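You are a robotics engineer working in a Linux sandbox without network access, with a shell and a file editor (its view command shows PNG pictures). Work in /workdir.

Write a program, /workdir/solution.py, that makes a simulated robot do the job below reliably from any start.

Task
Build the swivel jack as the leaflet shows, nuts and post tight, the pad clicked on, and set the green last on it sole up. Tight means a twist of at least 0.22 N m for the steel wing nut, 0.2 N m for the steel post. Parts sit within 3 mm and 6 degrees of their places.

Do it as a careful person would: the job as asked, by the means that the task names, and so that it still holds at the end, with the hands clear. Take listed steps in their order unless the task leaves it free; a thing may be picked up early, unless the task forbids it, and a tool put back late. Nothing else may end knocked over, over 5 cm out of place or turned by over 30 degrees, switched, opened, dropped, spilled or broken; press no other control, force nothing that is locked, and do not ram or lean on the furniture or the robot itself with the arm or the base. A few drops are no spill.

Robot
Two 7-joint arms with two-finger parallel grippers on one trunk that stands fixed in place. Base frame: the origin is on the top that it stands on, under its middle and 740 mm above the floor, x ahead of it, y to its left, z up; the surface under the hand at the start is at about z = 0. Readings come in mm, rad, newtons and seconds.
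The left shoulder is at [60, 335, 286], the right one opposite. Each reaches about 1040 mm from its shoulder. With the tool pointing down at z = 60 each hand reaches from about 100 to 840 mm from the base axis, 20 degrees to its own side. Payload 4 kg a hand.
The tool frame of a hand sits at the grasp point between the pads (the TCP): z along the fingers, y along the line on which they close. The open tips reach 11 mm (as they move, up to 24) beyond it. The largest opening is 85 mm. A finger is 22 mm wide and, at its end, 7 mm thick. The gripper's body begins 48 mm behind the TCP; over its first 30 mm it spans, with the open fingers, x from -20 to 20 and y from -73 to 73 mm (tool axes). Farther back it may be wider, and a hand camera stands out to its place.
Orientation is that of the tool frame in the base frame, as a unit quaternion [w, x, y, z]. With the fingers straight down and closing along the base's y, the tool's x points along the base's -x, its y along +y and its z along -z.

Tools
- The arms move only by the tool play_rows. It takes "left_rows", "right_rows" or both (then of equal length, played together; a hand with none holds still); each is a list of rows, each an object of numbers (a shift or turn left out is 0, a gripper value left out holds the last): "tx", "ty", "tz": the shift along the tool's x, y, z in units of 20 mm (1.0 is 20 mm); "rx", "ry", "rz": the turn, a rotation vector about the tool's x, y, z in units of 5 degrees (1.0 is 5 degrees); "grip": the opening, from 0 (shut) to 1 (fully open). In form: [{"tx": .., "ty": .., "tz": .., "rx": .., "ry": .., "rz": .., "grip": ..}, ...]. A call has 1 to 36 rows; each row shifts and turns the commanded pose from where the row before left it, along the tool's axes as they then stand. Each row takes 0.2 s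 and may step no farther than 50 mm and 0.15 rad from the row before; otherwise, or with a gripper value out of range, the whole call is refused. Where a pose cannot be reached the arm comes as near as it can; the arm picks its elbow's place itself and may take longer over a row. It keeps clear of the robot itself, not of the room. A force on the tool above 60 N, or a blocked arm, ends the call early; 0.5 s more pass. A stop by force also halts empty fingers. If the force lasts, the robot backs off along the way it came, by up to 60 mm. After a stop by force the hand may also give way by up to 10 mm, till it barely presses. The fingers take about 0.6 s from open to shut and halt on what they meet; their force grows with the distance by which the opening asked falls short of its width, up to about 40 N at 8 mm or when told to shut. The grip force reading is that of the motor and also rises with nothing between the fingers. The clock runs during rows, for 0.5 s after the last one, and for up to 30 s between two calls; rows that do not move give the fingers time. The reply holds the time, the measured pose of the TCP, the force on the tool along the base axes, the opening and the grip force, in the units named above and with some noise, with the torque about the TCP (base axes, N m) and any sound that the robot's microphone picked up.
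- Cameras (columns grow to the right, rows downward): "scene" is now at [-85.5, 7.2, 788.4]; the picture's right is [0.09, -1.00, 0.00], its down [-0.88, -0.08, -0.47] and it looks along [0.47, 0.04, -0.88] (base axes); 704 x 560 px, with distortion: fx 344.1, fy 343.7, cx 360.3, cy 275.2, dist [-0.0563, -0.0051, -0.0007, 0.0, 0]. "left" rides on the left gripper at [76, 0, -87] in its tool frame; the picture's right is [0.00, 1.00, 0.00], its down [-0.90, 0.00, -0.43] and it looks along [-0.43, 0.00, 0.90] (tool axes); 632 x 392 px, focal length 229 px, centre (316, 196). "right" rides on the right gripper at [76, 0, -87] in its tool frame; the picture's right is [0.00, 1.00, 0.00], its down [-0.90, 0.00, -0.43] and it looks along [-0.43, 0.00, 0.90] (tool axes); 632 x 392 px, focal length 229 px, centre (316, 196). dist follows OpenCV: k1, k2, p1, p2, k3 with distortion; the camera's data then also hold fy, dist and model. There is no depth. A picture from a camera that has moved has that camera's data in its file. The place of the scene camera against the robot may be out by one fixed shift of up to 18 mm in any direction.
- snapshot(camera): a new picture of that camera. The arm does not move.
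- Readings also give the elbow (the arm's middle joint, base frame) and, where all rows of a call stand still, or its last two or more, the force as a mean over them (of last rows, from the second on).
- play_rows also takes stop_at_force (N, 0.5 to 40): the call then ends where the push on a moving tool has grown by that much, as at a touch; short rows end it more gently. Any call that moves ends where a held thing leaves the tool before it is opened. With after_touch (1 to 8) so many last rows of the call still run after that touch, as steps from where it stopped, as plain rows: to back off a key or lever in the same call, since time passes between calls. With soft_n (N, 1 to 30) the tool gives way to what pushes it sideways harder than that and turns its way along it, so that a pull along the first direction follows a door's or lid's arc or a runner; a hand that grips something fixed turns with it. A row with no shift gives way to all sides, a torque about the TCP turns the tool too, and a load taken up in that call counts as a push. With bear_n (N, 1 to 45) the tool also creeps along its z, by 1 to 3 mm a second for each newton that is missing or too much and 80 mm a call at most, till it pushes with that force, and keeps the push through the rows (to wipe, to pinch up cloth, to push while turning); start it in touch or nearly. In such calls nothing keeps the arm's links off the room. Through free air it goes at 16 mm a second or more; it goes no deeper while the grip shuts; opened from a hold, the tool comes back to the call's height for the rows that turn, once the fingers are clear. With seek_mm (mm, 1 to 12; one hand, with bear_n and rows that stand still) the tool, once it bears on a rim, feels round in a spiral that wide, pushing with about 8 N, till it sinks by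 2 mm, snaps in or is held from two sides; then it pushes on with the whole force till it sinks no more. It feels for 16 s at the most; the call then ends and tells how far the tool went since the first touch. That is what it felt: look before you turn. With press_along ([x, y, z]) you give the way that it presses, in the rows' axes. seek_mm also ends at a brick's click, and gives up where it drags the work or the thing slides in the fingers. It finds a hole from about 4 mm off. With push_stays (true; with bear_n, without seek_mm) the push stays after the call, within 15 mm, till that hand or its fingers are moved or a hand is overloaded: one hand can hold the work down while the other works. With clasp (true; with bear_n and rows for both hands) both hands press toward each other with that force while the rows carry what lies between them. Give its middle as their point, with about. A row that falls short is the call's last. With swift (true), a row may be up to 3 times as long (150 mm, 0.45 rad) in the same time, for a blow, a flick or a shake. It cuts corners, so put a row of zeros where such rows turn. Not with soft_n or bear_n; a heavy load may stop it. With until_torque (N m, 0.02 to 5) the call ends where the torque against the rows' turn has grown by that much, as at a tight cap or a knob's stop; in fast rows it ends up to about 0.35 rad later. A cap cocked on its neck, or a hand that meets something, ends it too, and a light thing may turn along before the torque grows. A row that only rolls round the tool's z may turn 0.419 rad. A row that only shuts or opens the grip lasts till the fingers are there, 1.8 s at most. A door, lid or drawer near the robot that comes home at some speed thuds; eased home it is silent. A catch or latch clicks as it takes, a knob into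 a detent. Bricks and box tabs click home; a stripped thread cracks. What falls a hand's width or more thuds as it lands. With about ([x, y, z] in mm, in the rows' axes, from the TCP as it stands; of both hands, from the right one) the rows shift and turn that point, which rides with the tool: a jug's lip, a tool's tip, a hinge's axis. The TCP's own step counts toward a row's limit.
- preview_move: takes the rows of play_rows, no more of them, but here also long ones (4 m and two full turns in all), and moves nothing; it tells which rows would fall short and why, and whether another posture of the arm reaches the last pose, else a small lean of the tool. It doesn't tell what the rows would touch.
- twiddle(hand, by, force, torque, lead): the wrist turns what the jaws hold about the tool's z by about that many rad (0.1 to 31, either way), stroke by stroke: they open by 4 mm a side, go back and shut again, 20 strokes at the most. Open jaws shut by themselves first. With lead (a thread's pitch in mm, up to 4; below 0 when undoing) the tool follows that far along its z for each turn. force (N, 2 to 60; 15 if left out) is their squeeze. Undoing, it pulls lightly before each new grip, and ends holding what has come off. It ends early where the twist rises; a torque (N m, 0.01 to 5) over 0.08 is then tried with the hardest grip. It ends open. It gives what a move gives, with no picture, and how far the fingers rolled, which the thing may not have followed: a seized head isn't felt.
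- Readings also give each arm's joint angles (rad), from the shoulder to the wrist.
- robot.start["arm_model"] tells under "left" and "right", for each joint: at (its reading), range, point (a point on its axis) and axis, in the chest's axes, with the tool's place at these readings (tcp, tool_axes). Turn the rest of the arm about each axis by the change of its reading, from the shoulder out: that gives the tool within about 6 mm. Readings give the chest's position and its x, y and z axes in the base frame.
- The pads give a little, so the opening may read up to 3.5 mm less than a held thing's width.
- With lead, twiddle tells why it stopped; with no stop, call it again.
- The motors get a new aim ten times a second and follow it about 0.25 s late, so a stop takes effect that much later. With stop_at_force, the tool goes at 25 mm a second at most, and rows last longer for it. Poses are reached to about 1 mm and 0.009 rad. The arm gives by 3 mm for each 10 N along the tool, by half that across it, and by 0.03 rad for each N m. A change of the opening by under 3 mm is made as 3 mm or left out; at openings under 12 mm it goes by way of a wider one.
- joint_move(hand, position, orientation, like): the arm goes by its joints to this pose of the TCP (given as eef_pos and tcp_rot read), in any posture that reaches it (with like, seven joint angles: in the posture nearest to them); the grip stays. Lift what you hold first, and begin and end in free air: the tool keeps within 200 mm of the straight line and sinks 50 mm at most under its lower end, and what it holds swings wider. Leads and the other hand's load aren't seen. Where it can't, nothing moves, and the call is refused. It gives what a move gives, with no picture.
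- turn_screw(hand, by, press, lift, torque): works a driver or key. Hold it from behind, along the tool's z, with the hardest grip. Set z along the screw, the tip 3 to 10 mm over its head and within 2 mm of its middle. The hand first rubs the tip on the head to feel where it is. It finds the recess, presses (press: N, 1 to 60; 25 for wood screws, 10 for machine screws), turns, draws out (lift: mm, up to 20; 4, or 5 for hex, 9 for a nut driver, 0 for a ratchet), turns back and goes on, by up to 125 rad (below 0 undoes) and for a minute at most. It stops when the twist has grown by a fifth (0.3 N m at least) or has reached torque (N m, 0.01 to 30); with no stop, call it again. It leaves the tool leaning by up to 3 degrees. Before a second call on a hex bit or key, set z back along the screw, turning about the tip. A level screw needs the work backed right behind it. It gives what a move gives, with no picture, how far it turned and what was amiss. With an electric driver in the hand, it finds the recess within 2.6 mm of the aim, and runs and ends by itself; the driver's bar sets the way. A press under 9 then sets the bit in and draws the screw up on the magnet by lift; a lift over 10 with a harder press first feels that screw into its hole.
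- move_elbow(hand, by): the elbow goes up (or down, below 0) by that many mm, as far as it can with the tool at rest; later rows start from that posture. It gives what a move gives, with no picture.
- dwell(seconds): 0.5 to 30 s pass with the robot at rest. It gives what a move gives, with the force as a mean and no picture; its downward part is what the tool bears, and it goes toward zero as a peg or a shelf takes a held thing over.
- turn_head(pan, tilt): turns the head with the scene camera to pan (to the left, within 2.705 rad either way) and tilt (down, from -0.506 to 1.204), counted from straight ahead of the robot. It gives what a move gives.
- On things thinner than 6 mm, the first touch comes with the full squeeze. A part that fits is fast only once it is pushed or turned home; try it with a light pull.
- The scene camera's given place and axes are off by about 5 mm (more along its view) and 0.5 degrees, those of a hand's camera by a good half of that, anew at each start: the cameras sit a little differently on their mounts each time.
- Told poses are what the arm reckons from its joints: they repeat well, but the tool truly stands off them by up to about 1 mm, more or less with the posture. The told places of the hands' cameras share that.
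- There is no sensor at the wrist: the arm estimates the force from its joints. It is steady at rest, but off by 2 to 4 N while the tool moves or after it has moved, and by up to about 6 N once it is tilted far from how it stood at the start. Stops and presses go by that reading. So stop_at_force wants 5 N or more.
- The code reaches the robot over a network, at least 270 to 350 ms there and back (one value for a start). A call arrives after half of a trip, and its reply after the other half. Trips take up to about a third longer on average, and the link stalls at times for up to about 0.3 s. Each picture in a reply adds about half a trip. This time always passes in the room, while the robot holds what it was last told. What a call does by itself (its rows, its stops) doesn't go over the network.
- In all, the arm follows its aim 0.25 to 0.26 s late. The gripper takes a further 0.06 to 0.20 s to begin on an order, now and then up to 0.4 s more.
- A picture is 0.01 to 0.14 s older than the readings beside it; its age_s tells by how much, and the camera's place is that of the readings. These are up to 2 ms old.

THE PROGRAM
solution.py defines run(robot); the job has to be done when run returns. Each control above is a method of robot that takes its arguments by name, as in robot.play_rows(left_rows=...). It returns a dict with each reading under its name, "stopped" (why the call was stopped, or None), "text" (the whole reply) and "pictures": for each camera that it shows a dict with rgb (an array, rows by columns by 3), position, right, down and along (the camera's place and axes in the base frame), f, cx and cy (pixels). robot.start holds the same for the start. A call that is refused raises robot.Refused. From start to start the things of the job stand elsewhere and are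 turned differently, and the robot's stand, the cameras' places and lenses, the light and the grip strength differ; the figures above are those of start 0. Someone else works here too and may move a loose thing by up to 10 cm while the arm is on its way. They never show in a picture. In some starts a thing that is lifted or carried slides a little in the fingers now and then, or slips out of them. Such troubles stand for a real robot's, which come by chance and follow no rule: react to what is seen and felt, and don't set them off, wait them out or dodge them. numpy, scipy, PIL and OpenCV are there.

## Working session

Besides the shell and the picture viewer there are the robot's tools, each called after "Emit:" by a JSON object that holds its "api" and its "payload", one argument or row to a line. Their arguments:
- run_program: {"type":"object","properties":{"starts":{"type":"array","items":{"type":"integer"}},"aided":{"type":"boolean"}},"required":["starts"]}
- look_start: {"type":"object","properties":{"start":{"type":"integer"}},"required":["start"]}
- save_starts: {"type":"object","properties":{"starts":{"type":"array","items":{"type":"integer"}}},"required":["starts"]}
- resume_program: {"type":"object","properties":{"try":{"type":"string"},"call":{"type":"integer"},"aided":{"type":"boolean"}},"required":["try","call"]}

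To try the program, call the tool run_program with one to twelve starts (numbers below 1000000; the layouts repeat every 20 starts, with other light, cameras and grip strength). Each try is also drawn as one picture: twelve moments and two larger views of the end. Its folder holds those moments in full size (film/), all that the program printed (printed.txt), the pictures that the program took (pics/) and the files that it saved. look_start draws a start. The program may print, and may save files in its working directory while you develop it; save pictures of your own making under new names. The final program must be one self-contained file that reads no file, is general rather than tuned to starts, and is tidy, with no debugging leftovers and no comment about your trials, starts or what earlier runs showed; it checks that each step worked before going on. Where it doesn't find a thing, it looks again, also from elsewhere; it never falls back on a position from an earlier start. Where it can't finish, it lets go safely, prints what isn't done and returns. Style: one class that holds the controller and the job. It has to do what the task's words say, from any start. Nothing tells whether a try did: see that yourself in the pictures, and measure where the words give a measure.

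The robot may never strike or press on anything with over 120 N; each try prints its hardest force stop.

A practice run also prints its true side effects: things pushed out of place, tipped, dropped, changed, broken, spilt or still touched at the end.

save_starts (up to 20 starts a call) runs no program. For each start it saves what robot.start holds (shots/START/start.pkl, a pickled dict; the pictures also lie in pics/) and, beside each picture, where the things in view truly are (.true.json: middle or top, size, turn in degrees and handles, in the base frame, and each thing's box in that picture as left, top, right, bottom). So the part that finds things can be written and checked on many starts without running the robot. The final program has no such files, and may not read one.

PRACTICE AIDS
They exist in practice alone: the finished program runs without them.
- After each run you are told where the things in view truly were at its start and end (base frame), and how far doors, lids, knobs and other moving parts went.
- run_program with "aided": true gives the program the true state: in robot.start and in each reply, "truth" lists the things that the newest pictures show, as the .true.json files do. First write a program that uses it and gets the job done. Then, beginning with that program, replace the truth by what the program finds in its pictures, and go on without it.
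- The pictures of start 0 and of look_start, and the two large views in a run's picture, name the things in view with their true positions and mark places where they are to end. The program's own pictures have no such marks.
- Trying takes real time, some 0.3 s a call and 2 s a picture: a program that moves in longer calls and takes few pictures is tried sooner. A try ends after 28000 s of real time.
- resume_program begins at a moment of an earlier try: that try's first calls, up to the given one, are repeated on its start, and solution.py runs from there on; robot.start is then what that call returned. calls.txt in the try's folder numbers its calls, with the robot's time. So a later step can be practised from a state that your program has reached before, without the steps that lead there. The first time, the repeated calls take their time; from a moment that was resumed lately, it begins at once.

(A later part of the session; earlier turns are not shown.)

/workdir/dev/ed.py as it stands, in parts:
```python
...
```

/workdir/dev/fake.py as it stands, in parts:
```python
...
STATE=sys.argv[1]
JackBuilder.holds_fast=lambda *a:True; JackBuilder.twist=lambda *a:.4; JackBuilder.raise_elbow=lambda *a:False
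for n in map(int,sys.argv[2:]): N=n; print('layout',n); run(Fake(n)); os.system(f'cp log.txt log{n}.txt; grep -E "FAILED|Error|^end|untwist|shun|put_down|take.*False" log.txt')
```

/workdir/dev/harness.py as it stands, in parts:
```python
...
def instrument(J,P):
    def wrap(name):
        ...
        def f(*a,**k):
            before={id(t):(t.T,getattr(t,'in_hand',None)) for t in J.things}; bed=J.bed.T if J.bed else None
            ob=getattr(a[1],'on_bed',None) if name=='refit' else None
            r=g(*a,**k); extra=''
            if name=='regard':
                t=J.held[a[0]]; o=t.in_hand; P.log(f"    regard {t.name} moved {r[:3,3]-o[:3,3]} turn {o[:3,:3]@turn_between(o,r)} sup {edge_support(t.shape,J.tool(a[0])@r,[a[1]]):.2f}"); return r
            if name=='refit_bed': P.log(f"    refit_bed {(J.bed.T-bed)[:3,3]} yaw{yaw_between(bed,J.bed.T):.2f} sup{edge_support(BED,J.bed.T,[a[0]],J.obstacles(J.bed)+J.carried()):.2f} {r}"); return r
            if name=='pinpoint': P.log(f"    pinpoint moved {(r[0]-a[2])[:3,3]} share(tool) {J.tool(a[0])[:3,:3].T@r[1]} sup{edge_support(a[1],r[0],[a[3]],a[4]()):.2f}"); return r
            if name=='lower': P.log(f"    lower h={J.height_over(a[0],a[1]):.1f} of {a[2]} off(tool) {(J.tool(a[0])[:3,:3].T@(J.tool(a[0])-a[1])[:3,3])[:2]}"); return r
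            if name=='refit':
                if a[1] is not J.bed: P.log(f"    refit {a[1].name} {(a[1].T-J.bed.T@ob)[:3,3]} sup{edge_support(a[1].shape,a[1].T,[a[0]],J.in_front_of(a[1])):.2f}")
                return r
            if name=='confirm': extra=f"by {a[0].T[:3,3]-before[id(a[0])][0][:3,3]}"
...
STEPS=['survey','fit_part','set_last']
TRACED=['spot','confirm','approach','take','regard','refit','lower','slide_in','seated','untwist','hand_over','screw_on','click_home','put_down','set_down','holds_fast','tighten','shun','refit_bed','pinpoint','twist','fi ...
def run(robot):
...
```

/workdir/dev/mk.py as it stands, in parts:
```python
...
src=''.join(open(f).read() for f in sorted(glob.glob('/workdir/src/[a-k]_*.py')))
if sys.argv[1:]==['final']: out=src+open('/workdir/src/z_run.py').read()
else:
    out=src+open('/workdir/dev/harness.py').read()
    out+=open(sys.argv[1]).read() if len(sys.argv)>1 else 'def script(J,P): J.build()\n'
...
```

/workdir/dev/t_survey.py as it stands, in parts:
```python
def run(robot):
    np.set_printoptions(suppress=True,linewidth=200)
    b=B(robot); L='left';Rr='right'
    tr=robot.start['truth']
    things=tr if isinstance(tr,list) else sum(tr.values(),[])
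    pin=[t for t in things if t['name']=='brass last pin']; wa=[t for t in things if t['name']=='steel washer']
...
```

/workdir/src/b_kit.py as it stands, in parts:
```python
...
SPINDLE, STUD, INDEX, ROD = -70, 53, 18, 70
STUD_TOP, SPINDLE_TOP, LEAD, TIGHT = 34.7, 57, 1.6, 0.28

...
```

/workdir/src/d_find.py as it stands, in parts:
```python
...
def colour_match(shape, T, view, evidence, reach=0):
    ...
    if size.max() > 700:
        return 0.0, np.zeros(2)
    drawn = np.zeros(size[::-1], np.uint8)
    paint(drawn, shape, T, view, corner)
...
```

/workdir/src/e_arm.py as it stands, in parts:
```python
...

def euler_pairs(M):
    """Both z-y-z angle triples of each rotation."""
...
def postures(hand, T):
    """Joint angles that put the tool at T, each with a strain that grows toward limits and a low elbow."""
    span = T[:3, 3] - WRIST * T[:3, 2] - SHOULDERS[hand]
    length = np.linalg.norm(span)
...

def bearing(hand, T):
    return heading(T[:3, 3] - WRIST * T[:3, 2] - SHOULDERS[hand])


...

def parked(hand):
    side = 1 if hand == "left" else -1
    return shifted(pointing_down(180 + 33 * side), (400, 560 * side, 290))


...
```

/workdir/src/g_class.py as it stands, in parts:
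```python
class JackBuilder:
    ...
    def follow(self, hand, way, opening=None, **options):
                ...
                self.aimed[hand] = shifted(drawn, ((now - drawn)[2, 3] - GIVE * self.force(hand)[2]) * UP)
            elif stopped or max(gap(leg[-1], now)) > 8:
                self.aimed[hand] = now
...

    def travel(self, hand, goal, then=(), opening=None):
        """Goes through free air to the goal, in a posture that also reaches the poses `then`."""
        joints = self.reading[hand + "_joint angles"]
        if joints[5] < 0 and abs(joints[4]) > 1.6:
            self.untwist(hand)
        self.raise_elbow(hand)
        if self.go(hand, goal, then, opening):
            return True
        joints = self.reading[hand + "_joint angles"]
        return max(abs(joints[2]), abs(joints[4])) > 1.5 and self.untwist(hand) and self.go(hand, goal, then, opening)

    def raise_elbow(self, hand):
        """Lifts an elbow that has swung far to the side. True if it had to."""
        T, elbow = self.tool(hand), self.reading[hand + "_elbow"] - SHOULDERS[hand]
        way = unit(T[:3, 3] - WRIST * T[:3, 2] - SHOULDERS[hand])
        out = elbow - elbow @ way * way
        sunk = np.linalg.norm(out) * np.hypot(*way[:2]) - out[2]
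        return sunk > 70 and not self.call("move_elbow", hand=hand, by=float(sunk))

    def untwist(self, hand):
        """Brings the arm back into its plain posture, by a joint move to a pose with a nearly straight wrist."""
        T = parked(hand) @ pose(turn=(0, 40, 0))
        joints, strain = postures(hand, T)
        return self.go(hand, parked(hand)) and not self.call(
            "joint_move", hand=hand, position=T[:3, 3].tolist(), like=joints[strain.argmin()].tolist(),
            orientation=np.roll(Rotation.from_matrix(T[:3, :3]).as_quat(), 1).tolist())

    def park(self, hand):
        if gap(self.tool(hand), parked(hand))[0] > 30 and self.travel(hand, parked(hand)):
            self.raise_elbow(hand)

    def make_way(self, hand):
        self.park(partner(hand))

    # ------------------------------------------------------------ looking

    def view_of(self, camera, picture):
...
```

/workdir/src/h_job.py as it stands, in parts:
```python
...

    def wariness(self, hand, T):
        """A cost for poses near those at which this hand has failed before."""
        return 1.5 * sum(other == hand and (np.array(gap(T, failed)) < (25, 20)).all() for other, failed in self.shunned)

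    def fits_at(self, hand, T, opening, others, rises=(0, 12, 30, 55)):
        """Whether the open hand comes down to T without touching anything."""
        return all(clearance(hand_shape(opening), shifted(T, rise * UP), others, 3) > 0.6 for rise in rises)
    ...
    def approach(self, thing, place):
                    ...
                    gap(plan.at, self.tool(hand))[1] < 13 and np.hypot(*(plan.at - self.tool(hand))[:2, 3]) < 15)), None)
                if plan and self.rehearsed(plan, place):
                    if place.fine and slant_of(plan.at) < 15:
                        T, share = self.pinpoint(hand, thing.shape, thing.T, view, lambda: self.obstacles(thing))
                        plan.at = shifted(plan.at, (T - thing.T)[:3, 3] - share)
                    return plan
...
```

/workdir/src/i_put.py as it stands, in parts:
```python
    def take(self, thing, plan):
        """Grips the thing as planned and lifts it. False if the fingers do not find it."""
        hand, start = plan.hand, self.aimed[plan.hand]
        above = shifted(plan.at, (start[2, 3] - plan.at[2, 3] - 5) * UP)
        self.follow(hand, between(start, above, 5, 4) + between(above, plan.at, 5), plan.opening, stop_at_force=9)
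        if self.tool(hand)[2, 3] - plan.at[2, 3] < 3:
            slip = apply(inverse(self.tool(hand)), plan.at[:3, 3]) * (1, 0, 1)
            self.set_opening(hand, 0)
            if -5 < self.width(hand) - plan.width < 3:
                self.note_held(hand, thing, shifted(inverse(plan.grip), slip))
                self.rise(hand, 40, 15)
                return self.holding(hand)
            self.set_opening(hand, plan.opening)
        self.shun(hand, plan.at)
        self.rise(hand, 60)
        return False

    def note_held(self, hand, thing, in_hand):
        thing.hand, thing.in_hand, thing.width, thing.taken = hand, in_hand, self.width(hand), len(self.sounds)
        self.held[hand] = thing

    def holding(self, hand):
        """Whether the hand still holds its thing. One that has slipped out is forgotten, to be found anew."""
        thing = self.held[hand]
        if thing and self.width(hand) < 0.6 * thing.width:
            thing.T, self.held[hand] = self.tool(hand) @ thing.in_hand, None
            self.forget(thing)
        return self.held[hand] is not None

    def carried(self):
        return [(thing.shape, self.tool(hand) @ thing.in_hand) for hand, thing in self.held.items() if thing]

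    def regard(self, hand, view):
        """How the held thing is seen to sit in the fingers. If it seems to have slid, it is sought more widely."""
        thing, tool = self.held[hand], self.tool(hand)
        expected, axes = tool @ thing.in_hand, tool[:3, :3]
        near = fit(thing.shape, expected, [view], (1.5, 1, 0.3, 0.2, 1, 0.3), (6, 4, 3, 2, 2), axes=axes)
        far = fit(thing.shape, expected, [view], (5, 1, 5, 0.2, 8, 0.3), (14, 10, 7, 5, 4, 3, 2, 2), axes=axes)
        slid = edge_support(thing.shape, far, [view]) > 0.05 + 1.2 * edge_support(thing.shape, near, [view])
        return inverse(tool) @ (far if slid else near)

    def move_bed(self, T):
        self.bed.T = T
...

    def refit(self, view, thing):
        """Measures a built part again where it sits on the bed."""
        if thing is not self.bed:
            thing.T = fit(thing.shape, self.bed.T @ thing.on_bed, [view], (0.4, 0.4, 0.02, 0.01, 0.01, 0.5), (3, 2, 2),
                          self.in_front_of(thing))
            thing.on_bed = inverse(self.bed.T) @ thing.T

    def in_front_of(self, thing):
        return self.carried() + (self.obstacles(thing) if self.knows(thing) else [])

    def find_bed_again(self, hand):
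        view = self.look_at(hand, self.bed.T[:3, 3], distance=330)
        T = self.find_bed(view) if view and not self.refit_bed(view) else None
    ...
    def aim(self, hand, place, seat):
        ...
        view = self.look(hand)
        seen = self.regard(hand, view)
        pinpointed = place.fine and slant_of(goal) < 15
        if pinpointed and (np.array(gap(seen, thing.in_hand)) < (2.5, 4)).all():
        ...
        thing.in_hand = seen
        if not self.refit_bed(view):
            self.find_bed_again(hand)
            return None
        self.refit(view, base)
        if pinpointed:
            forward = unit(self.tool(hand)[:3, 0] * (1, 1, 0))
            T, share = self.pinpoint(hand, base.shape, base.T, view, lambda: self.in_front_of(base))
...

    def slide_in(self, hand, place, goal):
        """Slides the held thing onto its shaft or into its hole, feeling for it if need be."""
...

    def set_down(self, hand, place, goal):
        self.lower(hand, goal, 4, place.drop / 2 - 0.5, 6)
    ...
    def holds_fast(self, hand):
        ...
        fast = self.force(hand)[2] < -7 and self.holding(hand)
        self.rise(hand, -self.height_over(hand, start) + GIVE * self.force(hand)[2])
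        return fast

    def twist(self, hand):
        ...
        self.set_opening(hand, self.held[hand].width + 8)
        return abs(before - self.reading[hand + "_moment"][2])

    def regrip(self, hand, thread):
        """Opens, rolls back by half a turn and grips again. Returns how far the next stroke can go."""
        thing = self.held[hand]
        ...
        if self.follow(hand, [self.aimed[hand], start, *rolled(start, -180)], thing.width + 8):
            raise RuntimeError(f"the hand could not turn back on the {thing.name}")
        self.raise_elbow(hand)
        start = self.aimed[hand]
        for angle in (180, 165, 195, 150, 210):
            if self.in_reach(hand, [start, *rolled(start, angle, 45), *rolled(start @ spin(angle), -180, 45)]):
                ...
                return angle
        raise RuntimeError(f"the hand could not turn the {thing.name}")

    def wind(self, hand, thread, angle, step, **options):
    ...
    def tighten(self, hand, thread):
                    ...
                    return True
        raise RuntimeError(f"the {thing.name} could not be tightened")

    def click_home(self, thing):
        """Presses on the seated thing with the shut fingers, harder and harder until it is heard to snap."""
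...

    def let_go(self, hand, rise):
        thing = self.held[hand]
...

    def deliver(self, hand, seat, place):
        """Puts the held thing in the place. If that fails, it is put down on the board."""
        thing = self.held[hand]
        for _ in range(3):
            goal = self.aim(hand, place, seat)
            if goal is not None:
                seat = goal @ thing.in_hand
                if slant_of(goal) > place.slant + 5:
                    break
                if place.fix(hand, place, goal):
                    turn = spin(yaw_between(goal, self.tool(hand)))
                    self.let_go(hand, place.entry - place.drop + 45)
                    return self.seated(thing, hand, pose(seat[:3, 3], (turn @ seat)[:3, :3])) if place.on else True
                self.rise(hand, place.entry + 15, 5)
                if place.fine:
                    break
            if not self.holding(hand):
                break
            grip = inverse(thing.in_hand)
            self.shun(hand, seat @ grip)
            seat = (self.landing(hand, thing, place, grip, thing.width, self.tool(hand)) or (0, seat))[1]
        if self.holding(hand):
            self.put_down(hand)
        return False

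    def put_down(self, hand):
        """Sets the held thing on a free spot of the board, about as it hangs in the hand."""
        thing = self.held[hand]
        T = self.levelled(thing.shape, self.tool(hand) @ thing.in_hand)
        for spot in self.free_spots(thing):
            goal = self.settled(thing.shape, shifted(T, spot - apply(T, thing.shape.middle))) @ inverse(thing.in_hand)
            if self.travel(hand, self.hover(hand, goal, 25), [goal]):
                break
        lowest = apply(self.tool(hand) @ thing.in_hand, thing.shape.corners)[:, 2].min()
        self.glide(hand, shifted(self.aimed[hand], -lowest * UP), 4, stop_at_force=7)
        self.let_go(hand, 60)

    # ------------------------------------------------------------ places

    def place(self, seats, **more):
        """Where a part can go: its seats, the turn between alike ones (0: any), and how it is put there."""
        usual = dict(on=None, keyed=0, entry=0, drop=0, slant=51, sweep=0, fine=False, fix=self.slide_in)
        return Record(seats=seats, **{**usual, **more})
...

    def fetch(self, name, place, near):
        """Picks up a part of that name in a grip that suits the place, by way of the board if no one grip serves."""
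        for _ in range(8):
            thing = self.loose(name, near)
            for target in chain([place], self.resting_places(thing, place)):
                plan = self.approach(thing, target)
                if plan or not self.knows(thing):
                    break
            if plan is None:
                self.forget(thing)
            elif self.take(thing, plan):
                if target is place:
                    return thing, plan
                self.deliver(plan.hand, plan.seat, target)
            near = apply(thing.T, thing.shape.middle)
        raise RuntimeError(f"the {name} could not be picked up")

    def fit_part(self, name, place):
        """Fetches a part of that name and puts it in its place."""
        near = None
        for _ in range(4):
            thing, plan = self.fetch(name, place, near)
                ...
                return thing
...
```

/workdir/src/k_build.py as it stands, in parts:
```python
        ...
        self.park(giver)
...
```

```bash
cd /workdir; rm -rf src_013; cp -r src src_014; cat > /tmp/e1.py <<'E'
exec(open('/workdir/dev/ed.py').read())
# arm poses
sub(E,'''def parked(hand):
    side = 1 if hand == "left" else -1
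    return shifted(pointing_down(180 + 33 * side), (400, 560 * side, 290))
''','''def parked(hand, reach=410, height=290, lean=0):
    outward = spin(48 if hand == "left" else -48)
    return shifted(outward @ pose((reach, 0, height)) @ pointing_down(180, lean), SHOULDERS[hand] * (1, 1, 0))
''')
sub(E,'''def bearing(hand, T):
    return heading(T[:3, 3] - WRIST * T[:3, 2] - SHOULDERS[hand])
''','''def bearing(hand, T):
    return heading(wrist_of(T) - SHOULDERS[hand])
''')
sub(E,'''def euler_pairs(M):''','''def wrist_of(T):
    return T[:3, 3] - WRIST * T[:3, 2]


def euler_pairs(M):''')
sub(E,'span = T[:3, 3] - WRIST * T[:3, 2] - SHOULDERS[hand]','span = wrist_of(T) - SHOULDERS[hand]')
sub(G,'elif stopped or max(gap(leg[-1], now)) > 8:','elif stopped or max(gap(leg[-1], now)) > 25:')
span(G,'    def travel(self','    def make_way(self','''    def travel(self, hand, goal, then=(), opening=None):
        """Goes through free air to the goal, in a posture that also reaches the poses `then`."""
        self.untwist(hand, 2.3)
        self.raise_elbow(hand)
        return self.go(hand, goal, then, opening) or self.untwist(hand, 1.4) and self.go(hand, goal, then, opening)

    def raise_elbow(self, hand, beyond=80):
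        """Lifts an elbow that has swung far to the side."""
        way = unit(wrist_of(self.tool(hand)) - SHOULDERS[hand])
        elbow = self.reading[hand + "_elbow"] - SHOULDERS[hand]
        out = elbow - elbow @ way * way
        sunk = np.linalg.norm(out) * np.hypot(*way[:2]) - out[2]
        if sunk > beyond:
            self.call("move_elbow", hand=hand, by=float(sunk))

    def untwist(self, hand, beyond):
        """Brings an arm whose shoulder or wrist is wound up beyond that angle back into its plain posture.

        The joints are moved where the upper arm is nearly upright and the wrist nearly straight.
        """
        joints = self.reading[hand + "_joint angles"]
        if max(abs(joints[0]), abs(joints[2]), abs(joints[4]) + 0.7 * (joints[5] < 0)) < beyond:
            return False
        T = parked(hand, 550, 330, -42)
        joints, strain = postures(hand, T)
        return (self.go(hand, T) or self.go(hand, parked(hand))) and not self.call(
            "joint_move", hand=hand, position=T[:3, 3].tolist(), like=joints[strain.argmin()].tolist(),
            orientation=np.roll(Rotation.from_matrix(T[:3, :3]).as_quat(), 1).tolist())

    def park(self, hand):
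        if gap(self.tool(hand), parked(hand))[0] > 30 and self.travel(hand, parked(hand)):
            if self.untwist(hand, 1.8):
                self.go(hand, parked(hand))
            self.raise_elbow(hand, 30)

''')
# shunning
span(H,'    def wariness(self','    def fits_at(self','''    def wariness(self, hand, T):
        """A cost for poses like those at which this hand has failed before, or with the wrist where it was then."""
        return sum(1.2 * (np.array(gap(T, failed)) < (25, 20)).all() + 0.7 * (np.linalg.norm(wrist_of(T) - wrist_of(failed)) < 40)
                   for other, failed in self.shunned if other == hand)

''')
sub(H,'''                if plan and self.rehearsed(plan, place):
                    if place.fine and slant_of(plan.at) < 15:
''','''                if plan and self.rehearsed(plan, place):
                    plan.pinpointed = place.fine and slant_of(plan.at) < 15
                    if plan.pinpointed:
''')
# taking and holding
span(I,'    def take(self','    def move_bed(self','''    def take(self, thing, plan):
        """Grips the thing as planned, looks how it sits in the fingers and lifts it. False if they do not find it."""
        hand, start = plan.hand, self.aimed[plan.hand]
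        above = shifted(plan.at, (start[2, 3] - plan.at[2, 3] - 5) * UP)
        self.follow(hand, between(start, above, 5, 4) + between(above, plan.at, 5), plan.opening, stop_at_force=9)
        if self.height_over(hand, plan.at) < 3:
            slip = apply(inverse(self.tool(hand)), plan.at[:3, 3]) * (1, 0, 1)
            self.set_opening(hand, 0)
            if -5 < self.width(hand) - plan.width < 3:
                view, tool, planned = self.look(hand), self.tool(hand), shifted(inverse(plan.grip), slip)
                seen = inverse(tool) @ fit(thing.shape, tool @ planned, [view], (1.5, 1, 0.3, 0.2, 1, 0.3),
                                           (6, 4, 3, 2, 2), axes=tool[:3, :3])
                if plan.pinpointed and (np.array(gap(seen, planned)) < (2.5, 4)).all():
                    seen = shifted(planned, (0, (seen - planned)[1, 3], 0))
                self.note_held(hand, thing, seen, view)
                self.rise(hand, 40, 15)
                return self.holding(hand)
            self.set_opening(hand, plan.opening)
        self.shun(hand, plan.at)
        self.rise(hand, 60)
        return False

    def note_held(self, hand, thing, in_hand, view):
        thing.hand, thing.in_hand, thing.width, self.held[hand] = hand, in_hand, self.width(hand), thing
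        thing.seems = self.seeming(hand, in_hand, view, (5, 4, 3, 2, 2))[1]

    def holding(self, hand):
        """Whether the hand still holds its thing as it took it. One that has fallen is forgotten, to be found anew."""
        thing = self.held[hand]
        if thing and self.width(hand) < thing.width - 4:
            self.set_opening(hand, 0)
            if self.width(hand) < 2:
                thing.T, self.held[hand] = self.tool(hand) @ thing.in_hand, None
                self.forget(thing)
            return False
        return thing is not None

    def carried(self):
        return [(thing.shape, self.tool(hand) @ thing.in_hand) for hand, thing in self.held.items() if thing]

    def seeming(self, hand, start, view, reaches):
        """The edge support and the pose in the hand that best fits the view, if the thing is free to slide."""
        shape, tool = self.held[hand].shape, self.tool(hand)
        T = fit(shape, tool @ start, [view], (5, 1, 5, 0.2, 8, 0.3), reaches, axes=tool[:3, :3])
        return edge_support(shape, T, [view]), inverse(tool) @ T

    def regard(self, hand, view):
        """Follows the held thing if the view shows that it has slid in the fingers since it was last seen."""
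        thing = self.held[hand]
        support, seems = self.seeming(hand, thing.seems, view, (3, 2, 2))
        rival, elsewhere = self.seeming(hand, thing.seems, view, (14, 10, 7, 5, 4, 3, 2, 2))
        if rival > 0.05 + 1.2 * support:
            seems = elsewhere
        before, after = (apply(T, thing.shape.corners) for T in (thing.seems, seems))
        if np.linalg.norm(np.cross(unit(before - CAMERA), after - before), axis=1).mean() > 0.9:
            thing.in_hand, thing.seems = seems @ inverse(thing.seems) @ thing.in_hand, seems

''')
span(I,'    def refit(self','    def in_front_of(self','''    def refit(self, view, thing):
        """Measures a built part again where it sits on the bed. The swivel arm may have swung round."""
        if thing is self.bed:
            return
        shape, others, T = thing.shape, self.in_front_of(thing), self.bed.T @ thing.on_bed
        if thing.name == "swivel arm" and edge_support(shape, T, [view], others) < 0.2:
            T = T @ spin(max(range(-60, 61), key=lambda turn: edge_support(shape, T @ spin(turn), [view], others)
                             - 0.08 * bool(turn)))
        thing.T = fit(shape, T, [view], (0.4, 0.4, 0.02, 0.01, 0.01, 0.5), (3, 2, 2), others)
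        thing.on_bed = inverse(self.bed.T) @ thing.T

''')
span(I,'        seen = self.regard(hand, view)','        if not self.refit_bed(view):\n            self.find_bed_again','        self.regard(hand, view)\n')
sub(I,'''        if pinpointed:
            forward''','''        if place.fine and slant_of(goal) < 15:
            forward''')
span(I,'    def slide_in(self','    def set_down(self','''    def unload(self, hand):
        self.rise(hand, GIVE * self.force(hand)[2])

    def slide_in(self, hand, place, goal):
        """Slides the held thing onto its shaft or into its hole, feeling for it if need be."""
        self.lower(hand, goal, place.entry, -0.7, 9)
        nearly = min(6, place.entry / 2)
        for width in (4, 6):
            if self.height_over(hand, goal) > nearly and self.holding(hand):
                self.rise(hand, 2)
                self.press(hand, 14, seek_mm=width)
        return self.height_over(hand, goal) < nearly and self.holding(hand)

    def start_in(self, hand, place, goal):
        """Just starts the held thing in its hole or on its stud, from where it slides down by itself.

        Where it meets the rim it is lifted and tried a little aside, mostly in the direction that the camera tells worst.
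        """
        axes = spin(heading(goal[:3, 1]))[:3, [1, 0]]
        for aside in ((0, 0), (1.6, 0), (-1.6, 0), (3.2, 0), (-3.2, 0), (0.8, 1.4), (-0.8, -1.4), (-0.8, 1.4), (0.8, -1.4)):
            spot = shifted(goal, axes @ aside)
            self.lower(hand, spot, place.entry, place.drop, 6)
            if not self.holding(hand):
                break
            if self.height_over(hand, spot) < (place.drop + place.entry) / 2 + 0.4:
                self.centre(hand, spot)
                return True
            self.rise(hand, place.entry + 4 - (self.aimed[hand] - spot)[2, 3])
        return False

    def click_on(self, hand, place, goal):
        """Puts the held thing on its peg and presses harder and harder until it is heard to snap."""
        first = len(self.sounds)
        if self.slide_in(hand, place, goal):
            for force in (15, 28, 45):
                if "snap" not in " ".join(self.sounds[first:]):
                    self.press(hand, force)
            self.unload(hand)
        return "snap" in " ".join(self.sounds[first:]) and self.holding(hand)

''')
sub(I,'''        self.rise(hand, -self.height_over(hand, start) + GIVE * self.force(hand)[2])
''','''        self.rise(hand, GIVE * self.force(hand)[2] - self.height_over(hand, start))
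''')
sub(I,'''        return abs(before - self.reading[hand + "_moment"][2])''','''        return before - self.reading[hand + "_moment"][2]''')
sub(I,'''        self.raise_elbow(hand)
        start = self.aimed[hand]
''','''        self.raise_elbow(hand, 130)
        if np.linalg.norm(self.tool(hand)[:3, 3] - thread.at) > 1.8:
            self.aimed[hand] = self.tool(hand)
            self.glide(hand, pose(thread.at, self.aimed[hand][:3, :3]))
        start = self.aimed[hand]
''')
span(I,'    def click_home(self','    def let_go(self','''    def lock_arm(self, pin, hand, T):
        """Takes the index pin from above and swings the arm with it, until it sinks into the block's middle hole."""
        arm = next(thing for thing in self.things if thing.name == "swivel arm")
        home = pose((SPINDLE, 0, 36))
        grips = [(hand, pose((INDEX - SPINDLE, 0, 42 + finger_tip(18))) @ pointing_down(yaw)) for hand in HANDS for yaw in (0, 180)]
        grips.sort(key=lambda pair: strain_at(pair[0], arm.T @ pair[1]) + overwound(pair[0], arm.T @ pair[1])
                   + 0.5 * (pair[0] != hand))
        pin.T = T
        for hand, grip in grips:
            self.make_way(hand)
            if not self.travel(hand, shifted(arm.T @ grip, 55 * UP), [shifted(arm.T @ grip, -16 * UP)], FULLY_OPEN):
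                continue
            view = self.look(hand)
            self.refit_bed(view)
            self.refit(view, arm)
            swivel = yaw_between(self.bed.T, arm.T)
            arc = [self.bed.T @ home @ spin(turn) @ grip for turn in np.linspace(swivel, 0, 2 + int(abs(swivel) / 3))]
            goal = shifted(arc[-1], -16 * UP)
            self.follow(hand, between(self.aimed[hand], arc[0], 5), 45, stop_at_force=9)
            self.set_opening(hand, 0)
            if self.width(hand) > 10:
                self.follow(hand, arc[1:] + between(arc[-1], goal, 2), stop_at_force=9)
                if self.height_over(hand, goal) > 8:
                    self.press(hand, 10, seek_mm=3)
                self.set_opening(hand, 30)
            self.rise(hand, 60)
            if self.seated(pin, hand, self.bed.T @ pose((INDEX, 0, 20))):
                arm.on_bed = home
                self.move_bed(self.bed.T)
                return True
        return False

''')
span(I,'    def deliver(self','    # ------------------------------------------------------------ places','''    def deliver(self, hand, seat, place):
        """Puts the held thing in the place. If that fails, the hand may still hold it."""
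        thing = self.held[hand]
        for _ in range(3):
            goal = self.aim(hand, place, seat)
            if goal is not None:
                seat = goal @ thing.in_hand
                if slant_of(goal) > place.slant + 5:
                    break
                if place.fix(hand, place, goal):
                    turn = spin(yaw_between(goal, self.tool(hand)))
                    self.let_go(hand, place.entry - place.drop + 45)
                    return not place.on or place.finish(thing, hand, pose(seat[:3, 3], (turn @ seat)[:3, :3]))
                self.rise(hand, place.entry + 15, 5)
                if place.fine:
                    break
            if not self.holding(hand):
                break
            grip = inverse(thing.in_hand)
            self.shun(hand, seat @ grip)
            seat = (self.landing(hand, thing, place, grip, thing.width, self.tool(hand)) or (0, seat))[1]
        return False

    def put_down(self, hand):
        """Sets what the hand holds, if anything, on a free spot of the board, about as it hangs in the hand."""
        self.holding(hand)
        thing = self.held[hand]
        if thing is None:
            return
        T = self.levelled(thing.shape, self.tool(hand) @ thing.in_hand)
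        for spot in self.free_spots(thing):
            goal = self.settled(thing.shape, shifted(T, spot - apply(T, thing.shape.middle))) @ inverse(thing.in_hand)
            if self.travel(hand, self.hover(hand, goal, 25), [goal]):
                break
        lowest = apply(self.tool(hand) @ thing.in_hand, thing.shape.corners)[:, 2].min()
        self.glide(hand, shifted(self.aimed[hand], -lowest * UP), 4, stop_at_force=7)
        self.let_go(hand, 60)

    def room_around(self, thing, spot):
        """How far a spot is from the other things, from a step in its floor and from where the robot is in the way."""
        level = self.floor_under(spot[None])
        steps = [far for far in range(5, 60, 5) if np.ptp(np.r_[level, self.floor_under(spot + turned((far, 0)))]) > 2]
        spans = [np.linalg.norm((apply(T, shape.skin) - spot)[:, :2], axis=1).min() - 70 * (shape is TRUNK)
                 for shape, T in self.obstacles(thing) if shape is not BOARD]
        return min(60, *steps, *spans)

    def nudge(self, thing):
        """Drags a thing that no grip serves, under the shut fingertips, to where there is more room."""
        body, others = apply(thing.T, thing.shape.solids[0].corners), self.obstacles(thing)
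        top = np.r_[body.mean(0)[:2], apply(thing.T, thing.shape.corners)[:, 2].max()]
        level, least = self.floor_under(top[None]), min(1, clearance(thing.shape, shifted(thing.T, 2 * UP), others) - 0.3)
        moves = [far * spin(way)[:3, 0] for far in (30, 60, 100) for way in range(0, 360, 20)]
        moves.sort(key=lambda move: np.linalg.norm(move) / 10 + np.linalg.norm((top + move)[:2] - (330, 0)) / 20
                   - self.room_around(thing, top + move))
        move = next((move for move in moves if all(
            self.floor_under(top[None] + share * move) == level
            and clearance(thing.shape, shifted(thing.T, share * move + 2 * UP), others) > least
            for share in np.linspace(0.1, 1, 10))), None)
        if move is None:
            return
        options = []
        for hand, yaw, lean in product(HANDS, range(0, 360, 30), (0, 12, -12, 24, -24)):
            T = shifted(pointing_down(yaw, lean), top) @ pose((0, 0, -finger_tip(0)))
            options.append((strain_at(hand, T, shifted(T, move)) + overwound(hand, T) + abs(lean) / 15, hand, T))
        options = [(cost, hand, shifted(T, 3 * UP)) for cost, hand, T in options if cost < 6 and all(
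            self.fits_at(hand, shifted(T, share * move + 3 * UP), 0, others, (0, 40)) for share in (0, 0.5, 1))]
        for _ in range(8 * bool(options)):
            _, hand, T = min(options, key=lambda option: option[0] + self.wariness(*option[1:]))
            self.make_way(hand)
            if self.travel(hand, shifted(T, 40 * UP), [T, shifted(T, move)], 0):
                self.lower(hand, T, 6, -15, 6)
                self.follow(hand, between(self.aimed[hand], shifted(self.aimed[hand], move), 5), bear_n=7,
                            press_along=(-T[2, :3]).tolist())
                self.rise(hand, 60)
                thing.T = shifted(thing.T, move)
                return
            self.shun(hand, T)

''')
sub(I,'fine=False, fix=self.slide_in)','fine=False, fix=self.slide_in, finish=self.seated)')
span(I,'    def fetch(self','    def fit_part(self','''    def fetch(self, name, place, near):
        """Picks up a part of that name in a grip that suits the place, by way of the board if no one grip serves."""
        stuck = False
        for _ in range(12):
            for hand in HANDS:
                self.put_down(hand)
            thing = self.loose(name, near)
            for target in chain([place], self.resting_places(thing, place)):
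                plan = self.approach(thing, target)
                if plan or not self.knows(thing):
                    break
            if plan and self.take(thing, plan):
                if target is place:
                    return thing, plan
                self.deliver(plan.hand, plan.seat, target)
                stuck = False
            elif self.knows(thing) and thing.hand is None:
                if stuck:
                    self.nudge(thing)
                self.forget(thing)
                stuck = not stuck
            near = apply(thing.T, thing.shape.middle)
        raise RuntimeError(f"the {name} could not be picked up")

''')
sub(B,'''        self.note_held(taker, thing, inverse(self.tool(taker)) @ T)
''','''        self.note_held(taker, thing, inverse(self.tool(taker)) @ T, self.look(taker))
''')
sub(B,'''        views = [self.look(giver), self.look(taker)]
        T = fit(thing.shape, T, views, (3, 3, 3, 3, 3, 3), (8, 6, 4, 3, 2))
        thing.in_hand = inverse(self.tool(taker)) @ T
''','''        views = [self.look(giver), self.look(taker)]
        T = fit(thing.shape, T, views, (3, 3, 3, 3, 3, 3), (8, 6, 4, 3, 2))
        self.note_held(taker, thing, inverse(self.tool(taker)) @ T, views[1])
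''')
sub(B,'''            if self.holding(plan.hand):
                self.put_down(plan.hand)
''','')
sub(B,'fix=self.slip_over','fix=self.start_in')
sub(B,'self.place_on(arm, INDEX - SPINDLE, 0, 20, 30))','self.place_on(arm, INDEX - SPINDLE, 0, 20, 30, drop=21, fix=self.start_in,\n                                                 finish=self.lock_arm))')
sub(B,'self.click_home(self.fit_part("pad", self.place_on(saddle, 0, 0, 144, 6, fine=True)))','self.fit_part("pad", self.place_on(saddle, 0, 0, 144, 6, fine=True, fix=self.click_on))')
open('/workdir/src/k_build.py','a').write('''
    def work(self):
        """Does the job as far as it can, says what is left of it, and clears the hands."""
        try:
            self.build()
            print("The jack is built and the last sits on it.")
        except RuntimeError as trouble:
            built = [thing.name for thing in self.things if thing.built]
            left = [name for name in KINDS if built.count(name) < 1 + (name in PAIRS)]
            print(f"Stopped because {trouble}. Not fitted: {', '.join(left)}.")
        for hand in HANDS:
            self.put_down(hand)
            self.park(hand)
''')
open('/workdir/src/z_run.py','w').write('''

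def run(robot):
    JackBuilder(robot).work()
''')
sub(I,'''        raise RuntimeError(f"the {thing.name} could not be tightened")
''','''        self.let_go(hand, 60)
        raise RuntimeError(f"the {thing.name} could not be tightened")
''')
sub(I,'''            raise RuntimeError(f"the hand could not turn back on the {thing.name}")
''','''            return 0
''')
sub(I,'''        raise RuntimeError(f"the hand could not turn the {thing.name}")
''','''        return 0
''')
sub(I,'''Returns how far the next stroke can go."""''','''Returns how far the next stroke can go, if at all."""''')
E
python3 /tmp/e1.py; sed -n '/def screw_on/,/def lock_arm/p' src/i_put.py
```

```text
    def screw_on(self, hand, place, goal):
        """Starts the held thing on its thread, runs it down in half turns and tightens it."""
        thing = self.held[hand]
        self.lower(hand, goal, place.entry, 0, 7)
        for attempt in range(3):
            turning = rolled(self.aimed[hand] @ thing.in_hand, -place.sweep, 10)
            if self.follow(hand, [T @ inverse(thing.in_hand) for T in turning], bear_n=5):
                return False
            thread = Record(at=np.r_[(goal @ thing.in_hand)[:2, 3], self.tool(hand)[2, 3]], lowest=goal[2, 3] - 0.5)
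            if self.holds_fast(hand):
                return self.tighten(hand, thread)
            if attempt == 2 or not self.holding(hand):
                return False
            self.regrip(hand, thread)
        return False

    def tighten(self, hand, thread):
        """Runs the thing down its thread in half turns, slowly at the end, until it withstands the twist."""
        thing, left = self.held[hand], 0
        for _ in range(40):
            if left < 10:
                left = self.regrip(hand, thread)
            else:
                self.set_opening(hand, 0)
            if abs(self.width(hand) - thing.width) > 4:
                break
            close = thread.at[2] < thread.lowest + 3
            left = self.wind(hand, thread, left, 5 if close else 23, until_torque=0.4 if close else 0.7)
            if close or left > 10:
                left -= 4 - self.wind(hand, thread, 4, 2)
                if self.twist(hand) > TIGHT:
                    return True
        self.let_go(hand, 60)
        raise RuntimeError(f"the {thing.name} could not be tightened")

    def lock_arm(self, pin, hand, T):
```

```bash
cd /workdir; grep -h -A1 SERIES runs/014*/log.txt | grep -v "^#\|^--" | cut -c1-220; cat > /tmp/e2.py <<'E'
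exec(open('/workdir/dev/ed.py').read())
sub(K,'34.7, 57, 1.6, 0.28','34.7, 57, 1.3, 0.28')
sub(I,'''            if attempt == 2 or not self.holding(hand):
                return False
            self.regrip(hand, thread)
        return False
''','''            if attempt == 2 or not self.holding(hand) or not self.regrip(hand, thread):
                break
        return False
''')
f='dev/harness.py'
sub(f,"ob=getattr(a[1],'on_bed',None) if name=='refit' else None","ob=getattr(a[1],'on_bed',None) if name=='refit' else None\n            if name=='regard': t=J.held[a[0]]; o,os_=t.in_hand,t.seems")
span(f,"            if name=='regard':\n","            if name=='refit_bed'","""            if name=='regard':
                sup,S=J.seeming(a[0],t.seems,a[1],(3,2,2)); mid=t.shape.middle
                P.log(f"    regard {t.name} {'SLID' if t.in_hand is not o else 'still'} {apply(S,mid)-apply(os_,mid)} turn {(os_[:3,:3]@turn_between(os_,S))[1]:.1f} sup {sup:.2f}"); return r
            if name=='note_held':
                t=a[1]; P.log(f"    held {t.name} w{t.width} in_hand {apply(t.in_hand,t.shape.middle)} seems {apply(t.seems,t.shape.middle)-apply(t.in_hand,t.shape.middle)} turn {(t.in_hand[:3,:3]@turn_between(t.in_hand,t.seems))[1]:.1f}"); return r
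            if name=='untwist' and not r: return r
            if name=='put_down' and not washeld: return r
""")
sub(f,"            r=g(*a,**k); extra=''","            washeld=name=='put_down' and J.held[a[0]]\n            r=g(*a,**k); extra=''")
sub(f,"'click_home'","'click_on','start_in','lock_arm','nudge','note_held'")
open('/workdir/dev/s_full.py','w').write('def script(J,P): P.log("layout",layout(P)); J.work()\n')
sub('dev/fake.py',"JackBuilder.raise_elbow=lambda *a:False","JackBuilder.raise_elbow=lambda *a:False; JackBuilder.untwist=lambda *a:False; JackBuilder.refit=lambda J,v,t:setattr(t,'T',J.bed.T@t.on_bed) if t is not J.bed else None")
sub('dev/fake.py','"FAILED|Error|^end|untwist|shun|put_down|take.*False"','"FAILED|Error|^end|untwist|shun|put_down|nudge|take.*False"')
E
python3 /tmp/e2.py; ls /tmp/state_*.pkl 2>/dev/null; mkdir -p states; for r in runs/*; do n=${r##*start}; [ -f $r/state_34.pkl ] && cp $r/state_34.pkl states/state_$n.pkl; done; ls states; python3 dev/mk.py dev/s_full.py; time timeout 500 python3 dev/fake.py /workdir/states/state_N.pkl 0 5 6
```

```text
   SERIES 4 [(0.35, 38.0), (0.57, 38.0), (0.41, 38.0), (0.43, 38.0), (0.35, 38.0), (0.19, 37.6), (0.02, 37.2), (0.08, 36.8), (-0.28, 35.6)]
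   SERIES 4 [(0.6, 25.6), (0.54, 26.0), (0.59, 26.0), (0.21, 26.0), (0.18, 25.6), (0.25, 25.6), (0.59, 25.6), (0.78, 25.6), (0.7, 25.6), (0.7, 26.0)]
/tmp/state_1.pkl
/tmp/state_11.pkl
/tmp/state_2.pkl
/tmp/state_3.pkl
/tmp/state_4.pkl
/tmp/state_5.pkl
/tmp/state_7.pkl
/tmp/state_8.pkl
state_0.pkl
state_1.pkl
state_2.pkl
state_3.pkl
state_4.pkl
state_5.pkl
state_6.pkl
end 442 cpu 18.371731847
end 448 cpu 48.558165759
end 458 cpu 75.756014014
layout 0
missing []
The jack is built and the last sits on it.
layout 5
missing ['spacer']
adding wing nut
adding spacer
The jack is built and the last sits on it.
layout 6
missing []
adding wing nut
The jack is built and the last sits on it.
real	1m16.027s
user	1m15.132s
sys	0m0.700s
```

Emit:
{"api": "run_program", "payload": {
  "starts": [0,1,5,6],
  "aided": true
}}

```text
start 0: the program ran to its end; ended at 485 s after 244 calls; force stops 0; side effects: none; picture: runs/015_start0/film.png
truly, at the start (base frame, mm): spindle foot middle [253.0, 258.0, 40.0], turned -90.0 degrees; steel washer middle [223.0, 435.0, 22.0], turned -90.0 degrees; steel washer middle [273.0, 435.0, 22.0], turned -90.0 degrees; index block middle [284.0, 389.0, 25.0], turned 85.0 degrees; brass bearing ring middle [174.0, -301.0, 16.0], turned -48.0 degrees; swivel arm middle [398.0, 169.0, 63.0], turned 105.0 degrees; black collar middle [276.0, -253.0, 16.0], turned 170.0 degrees; brass last pin middle [438.0, -127.0, 33.0], turned -90.0 degrees; red index pin middle [484.0, -180.0, 26.0], turned 165.0 degrees; long toe sleeve middle [491.0, -234.0, 29.0], turned 31.0 degrees; yellow spacer middle [233.0, -118.0, 17.0], turned -162.0 degrees; yellow spacer middle [334.0, -100.0, 17.0], turned -7.0 degrees; toe saddle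 middle [447.0, -74.0, 23.0], turned -14.0 degrees; green last middle [441.0, 410.0, 66.0], turned 121.0 degrees; steel wing nut middle [184.0, -101.0, 21.0], turned 176.0 degrees; steel wing nut middle [342.0, -334.0, 21.0], turned -126.0 degrees
truly, at the end (base frame, mm): spindle foot middle [249.0, 132.0, 52.0], turned -89.0 degrees; steel washer middle [196.0, 132.0, 36.0], turned -89.0 degrees; steel washer middle [302.0, 134.0, 36.0], turned -90.0 degrees; index block middle [250.0, 44.0, 37.0], turned 91.0 degrees; brass bearing ring middle [174.0, -301.0, 16.0], turned -48.0 degrees; swivel arm middle [398.0, 169.0, 63.0], turned 105.0 degrees; black collar middle [276.0, -253.0, 16.0], turned 170.0 degrees; brass last pin middle [438.0, -127.0, 33.0], turned -90.0 degrees; red index pin middle [484.0, -180.0, 26.0], turned 165.0 degrees; long toe sleeve middle [491.0, -234.0, 29.0], turned 31.0 degrees; yellow spacer middle [233.0, -118.0, 17.0], turned -162.0 degrees; yellow spacer middle [334.0, -100.0, 17.0], turned -7.0 degrees; toe saddle middle [447.0, -74.0, 23.0], turned -14.0 degrees; green last middle [441.0, 410.0, 66.0], turned 121.0 degrees; steel wing nut middle [178.0, -127.0, 23.0], turned 84.0 degrees; steel wing nut middle [196.0, 132.0, 48.0], turned -122.0 degrees
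Stopped because the wing nut could not be tightened. Not fitted: last, swivel arm, saddle, pad, index pin, bearing ring, spacer, brass pin, collar, sleeve, post, wing nut.

start 1: the program ran to its end; ended at 1291 s after 703 calls; force stops 0; side effects: none; picture: runs/015_start1/film.png
truly, at the start (base frame, mm): spindle foot middle [253.0, 408.0, 40.0], turned -90.0 degrees; steel washer middle [223.0, 585.0, 22.0], turned -90.0 degrees; steel washer middle [273.0, 585.0, 22.0], turned -90.0 degrees; index block middle [191.0, 535.0, 25.0], turned 109.0 degrees; brass bearing ring middle [189.0, -191.0, 16.0], turned 155.0 degrees; swivel arm middle [415.0, 213.0, 63.0], turned 93.0 degrees; black collar middle [171.0, -39.0, 16.0], turned -178.0 degrees; brass last pin middle [438.0, 23.0, 33.0], turned -90.0 degrees; red index pin middle [384.0, -153.0, 21.0], turned 61.0 degrees; long toe sleeve middle [404.0, -23.0, 41.0], turned 28.0 degrees; yellow spacer middle [253.0, -52.0, 17.0], turned -32.0 degrees; yellow spacer middle [20.0, 110.0, 5.0], turned -37.0 degrees; toe saddle middle [416.0, -83.0, 23.0], turned 39.0 degrees; green last middle [469.0, 516.0, 66.0], turned -14.0 degrees; steel wing nut middle [288.0, -167.0, 21.0], turned 27.0 degrees; steel wing nut middle [309.0, -3.0, 21.0], turned -1.0 degrees
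truly, at the end (base frame, mm): spindle foot middle [251.0, 284.0, 52.0], turned -90.0 degrees; steel washer middle [198.0, 284.0, 36.0], turned -91.0 degrees; steel washer middle [304.0, 283.0, 36.0], turned -90.0 degrees; index block middle [251.0, 195.0, 37.0], turned 90.0 degrees; brass bearing ring middle [250.0, 284.0, 46.0], turned 111.0 degrees; swivel arm middle [251.0, 216.0, 101.0], turned -90.0 degrees; black collar middle [250.0, 283.0, 68.0], turned -180.0 degrees; brass last pin middle [251.0, 283.0, 107.0], turned -134.0 degrees; red index pin middle [251.0, 196.0, 60.0], turned 83.0 degrees; long toe sleeve middle [252.0, 144.0, 93.0], turned 39.0 degrees; yellow spacer middle [251.0, 144.0, 137.0], turned -31.0 degrees; yellow spacer middle [251.0, 144.0, 127.0], turned -36.0 degrees; toe saddle middle [251.0, 144.0, 153.0], turned 43.0 degrees; green last middle [469.0, 517.0, 66.0], turned -14.0 degrees; steel wing nut middle [304.0, 283.0, 48.0], turned 146.0 degrees; steel wing nut middle [198.0, 283.0, 48.0], turned -42.0 degrees
Stopped because the pad could not be put in its place. Not fitted: last, pad.

start 5: the program ran to its end; ended at 758 s after 393 calls; force stops 0; side effects: none; picture: runs/015_start5/film.png
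truly, at the start (base frame, mm): spindle foot middle [253.0, 358.0, 40.0], turned -90.0 degrees; steel washer middle [273.0, 535.0, 22.0], turned -90.0 degrees; index block middle [202.0, 483.0, 25.0], turned -77.0 degrees; brass bearing ring middle [223.0, -224.0, 16.0], turned -76.0 degrees; swivel arm middle [412.0, 219.0, 63.0], turned -71.0 degrees; black collar middle [128.0, -82.0, 4.0], turned -153.0 degrees; brass last pin middle [438.0, -27.0, 33.0], turned -90.0 degrees; red index pin middle [395.0, 27.0, 21.0], turned 122.0 degrees; long toe sleeve middle [407.0, 80.0, 41.0], turned -92.0 degrees; yellow spacer middle [292.0, -224.0, 17.0], turned -34.0 degrees; yellow spacer middle [251.0, -4.0, 17.0], turned 40.0 degrees; toe saddle middle [441.0, -272.0, 16.0], turned -171.0 degrees; green last middle [406.0, 499.0, 66.0], turned 100.0 degrees; steel wing nut middle [132.0, 22.0, 9.0], turned 178.0 degrees; steel wing nut middle [206.0, -60.0, 21.0], turned 149.0 degrees; steel post middle [117.0, 73.0, 14.0], turned 159.0 degrees
truly, at the end (base frame, mm): spindle foot middle [251.0, 233.0, 52.0], turned -90.0 degrees; steel washer middle [304.0, 233.0, 36.0], turned -91.0 degrees; steel washer middle [198.0, 233.0, 36.0], turned -113.0 degrees; index block middle [251.0, 145.0, 37.0], turned -90.0 degrees; brass bearing ring middle [223.0, -224.0, 16.0], turned -76.0 degrees; swivel arm middle [412.0, 219.0, 63.0], turned -71.0 degrees; black collar middle [128.0, -82.0, 4.0], turned -153.0 degrees; brass last pin middle [438.0, -27.0, 33.0], turned -90.0 degrees; red index pin middle [394.0, 28.0, 21.0], turned 122.0 degrees; long toe sleeve middle [407.0, 80.0, 41.0], turned -92.0 degrees; yellow spacer middle [292.0, -224.0, 17.0], turned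 -34.0 degrees; yellow spacer middle [251.0, -4.0, 17.0], turned 40.0 degrees; toe saddle middle [441.0, -272.0, 16.0], turned -170.0 degrees; green last middle [406.0, 499.0, 66.0], turned 100.0 degrees; steel wing nut middle [198.0, 233.0, 55.0], turned 5.0 degrees; steel wing nut middle [201.0, 263.0, 37.0], turned 125.0 degrees
Stopped because the wing nut was not found. Not fitted: last, swivel arm, saddle, pad, index pin, bearing ring, spacer, brass pin, collar, sleeve, post, wing nut.

start 6: the program ran to its end; ended at 1567 s after 834 calls; force stops 0; side effects: none; picture: runs/015_start6/film.png
truly, at the start (base frame, mm): spindle foot middle [303.0, 308.0, 40.0], turned -90.0 degrees; steel washer middle [273.0, 485.0, 22.0], turned -90.0 degrees; steel washer middle [323.0, 485.0, 22.0], turned -90.0 degrees; index block middle [452.0, 281.0, 25.0], turned -102.0 degrees; brass bearing ring middle [119.0, -194.0, 4.0], turned 24.0 degrees; swivel arm middle [428.0, 133.0, 63.0], turned -99.0 degrees; black collar middle [334.0, -95.0, 16.0], turned 118.0 degrees; brass last pin middle [488.0, -77.0, 33.0], turned -90.0 degrees; red index pin middle [461.0, -268.0, 21.0], turned 82.0 degrees; long toe sleeve middle [419.0, -166.0, 41.0], turned -69.0 degrees; yellow spacer middle [273.0, -94.0, 17.0], turned 101.0 degrees; yellow spacer middle [107.0, 37.0, 5.0], turned 67.0 degrees; toe saddle middle [436.0, -87.0, 23.0], turned -27.0 degrees; green last middle [518.0, 468.0, 66.0], turned 81.0 degrees; steel wing nut middle [200.0, 21.0, 9.0], turned -45.0 degrees; steel wing nut middle [339.0, -274.0, 21.0], turned -58.0 degrees
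truly, at the end (base frame, mm): spindle foot middle [301.0, 183.0, 52.0], turned -90.0 degrees; steel washer middle [354.0, 183.0, 36.0], turned -82.0 degrees; index block middle [301.0, 95.0, 37.0], turned -90.0 degrees; swivel arm middle [302.0, 115.0, 101.0], turned -90.0 degrees; black collar middle [301.0, 183.0, 68.0], turned 119.0 degrees; brass last pin middle [301.0, 182.0, 107.0], turned -90.0 degrees; red index pin middle [301.0, 95.0, 60.0], turned 19.0 degrees; long toe sleeve middle [302.0, 43.0, 93.0], turned -70.0 degrees; yellow spacer middle [302.0, 43.0, 137.0], turned 99.0 degrees; yellow spacer middle [302.0, 43.0, 127.0], turned 69.0 degrees; toe saddle middle [302.0, 43.0, 153.0], turned -27.0 degrees; green last middle [519.0, 468.0, 66.0], turned 81.0 degrees; steel wing nut middle [354.0, 183.0, 48.0], turned -50.0 degrees; steel wing nut middle [248.0, 183.0, 48.0], turned 58.0 degrees; steel post middle [301.0, 183.0, 86.0], turned -131.0 degrees; rubber toe pad middle [468.0, 24.0, 18.0], turned 32.0 degrees
Stopped because the pad could not be put in its place. Not fitted: last, pad.
```

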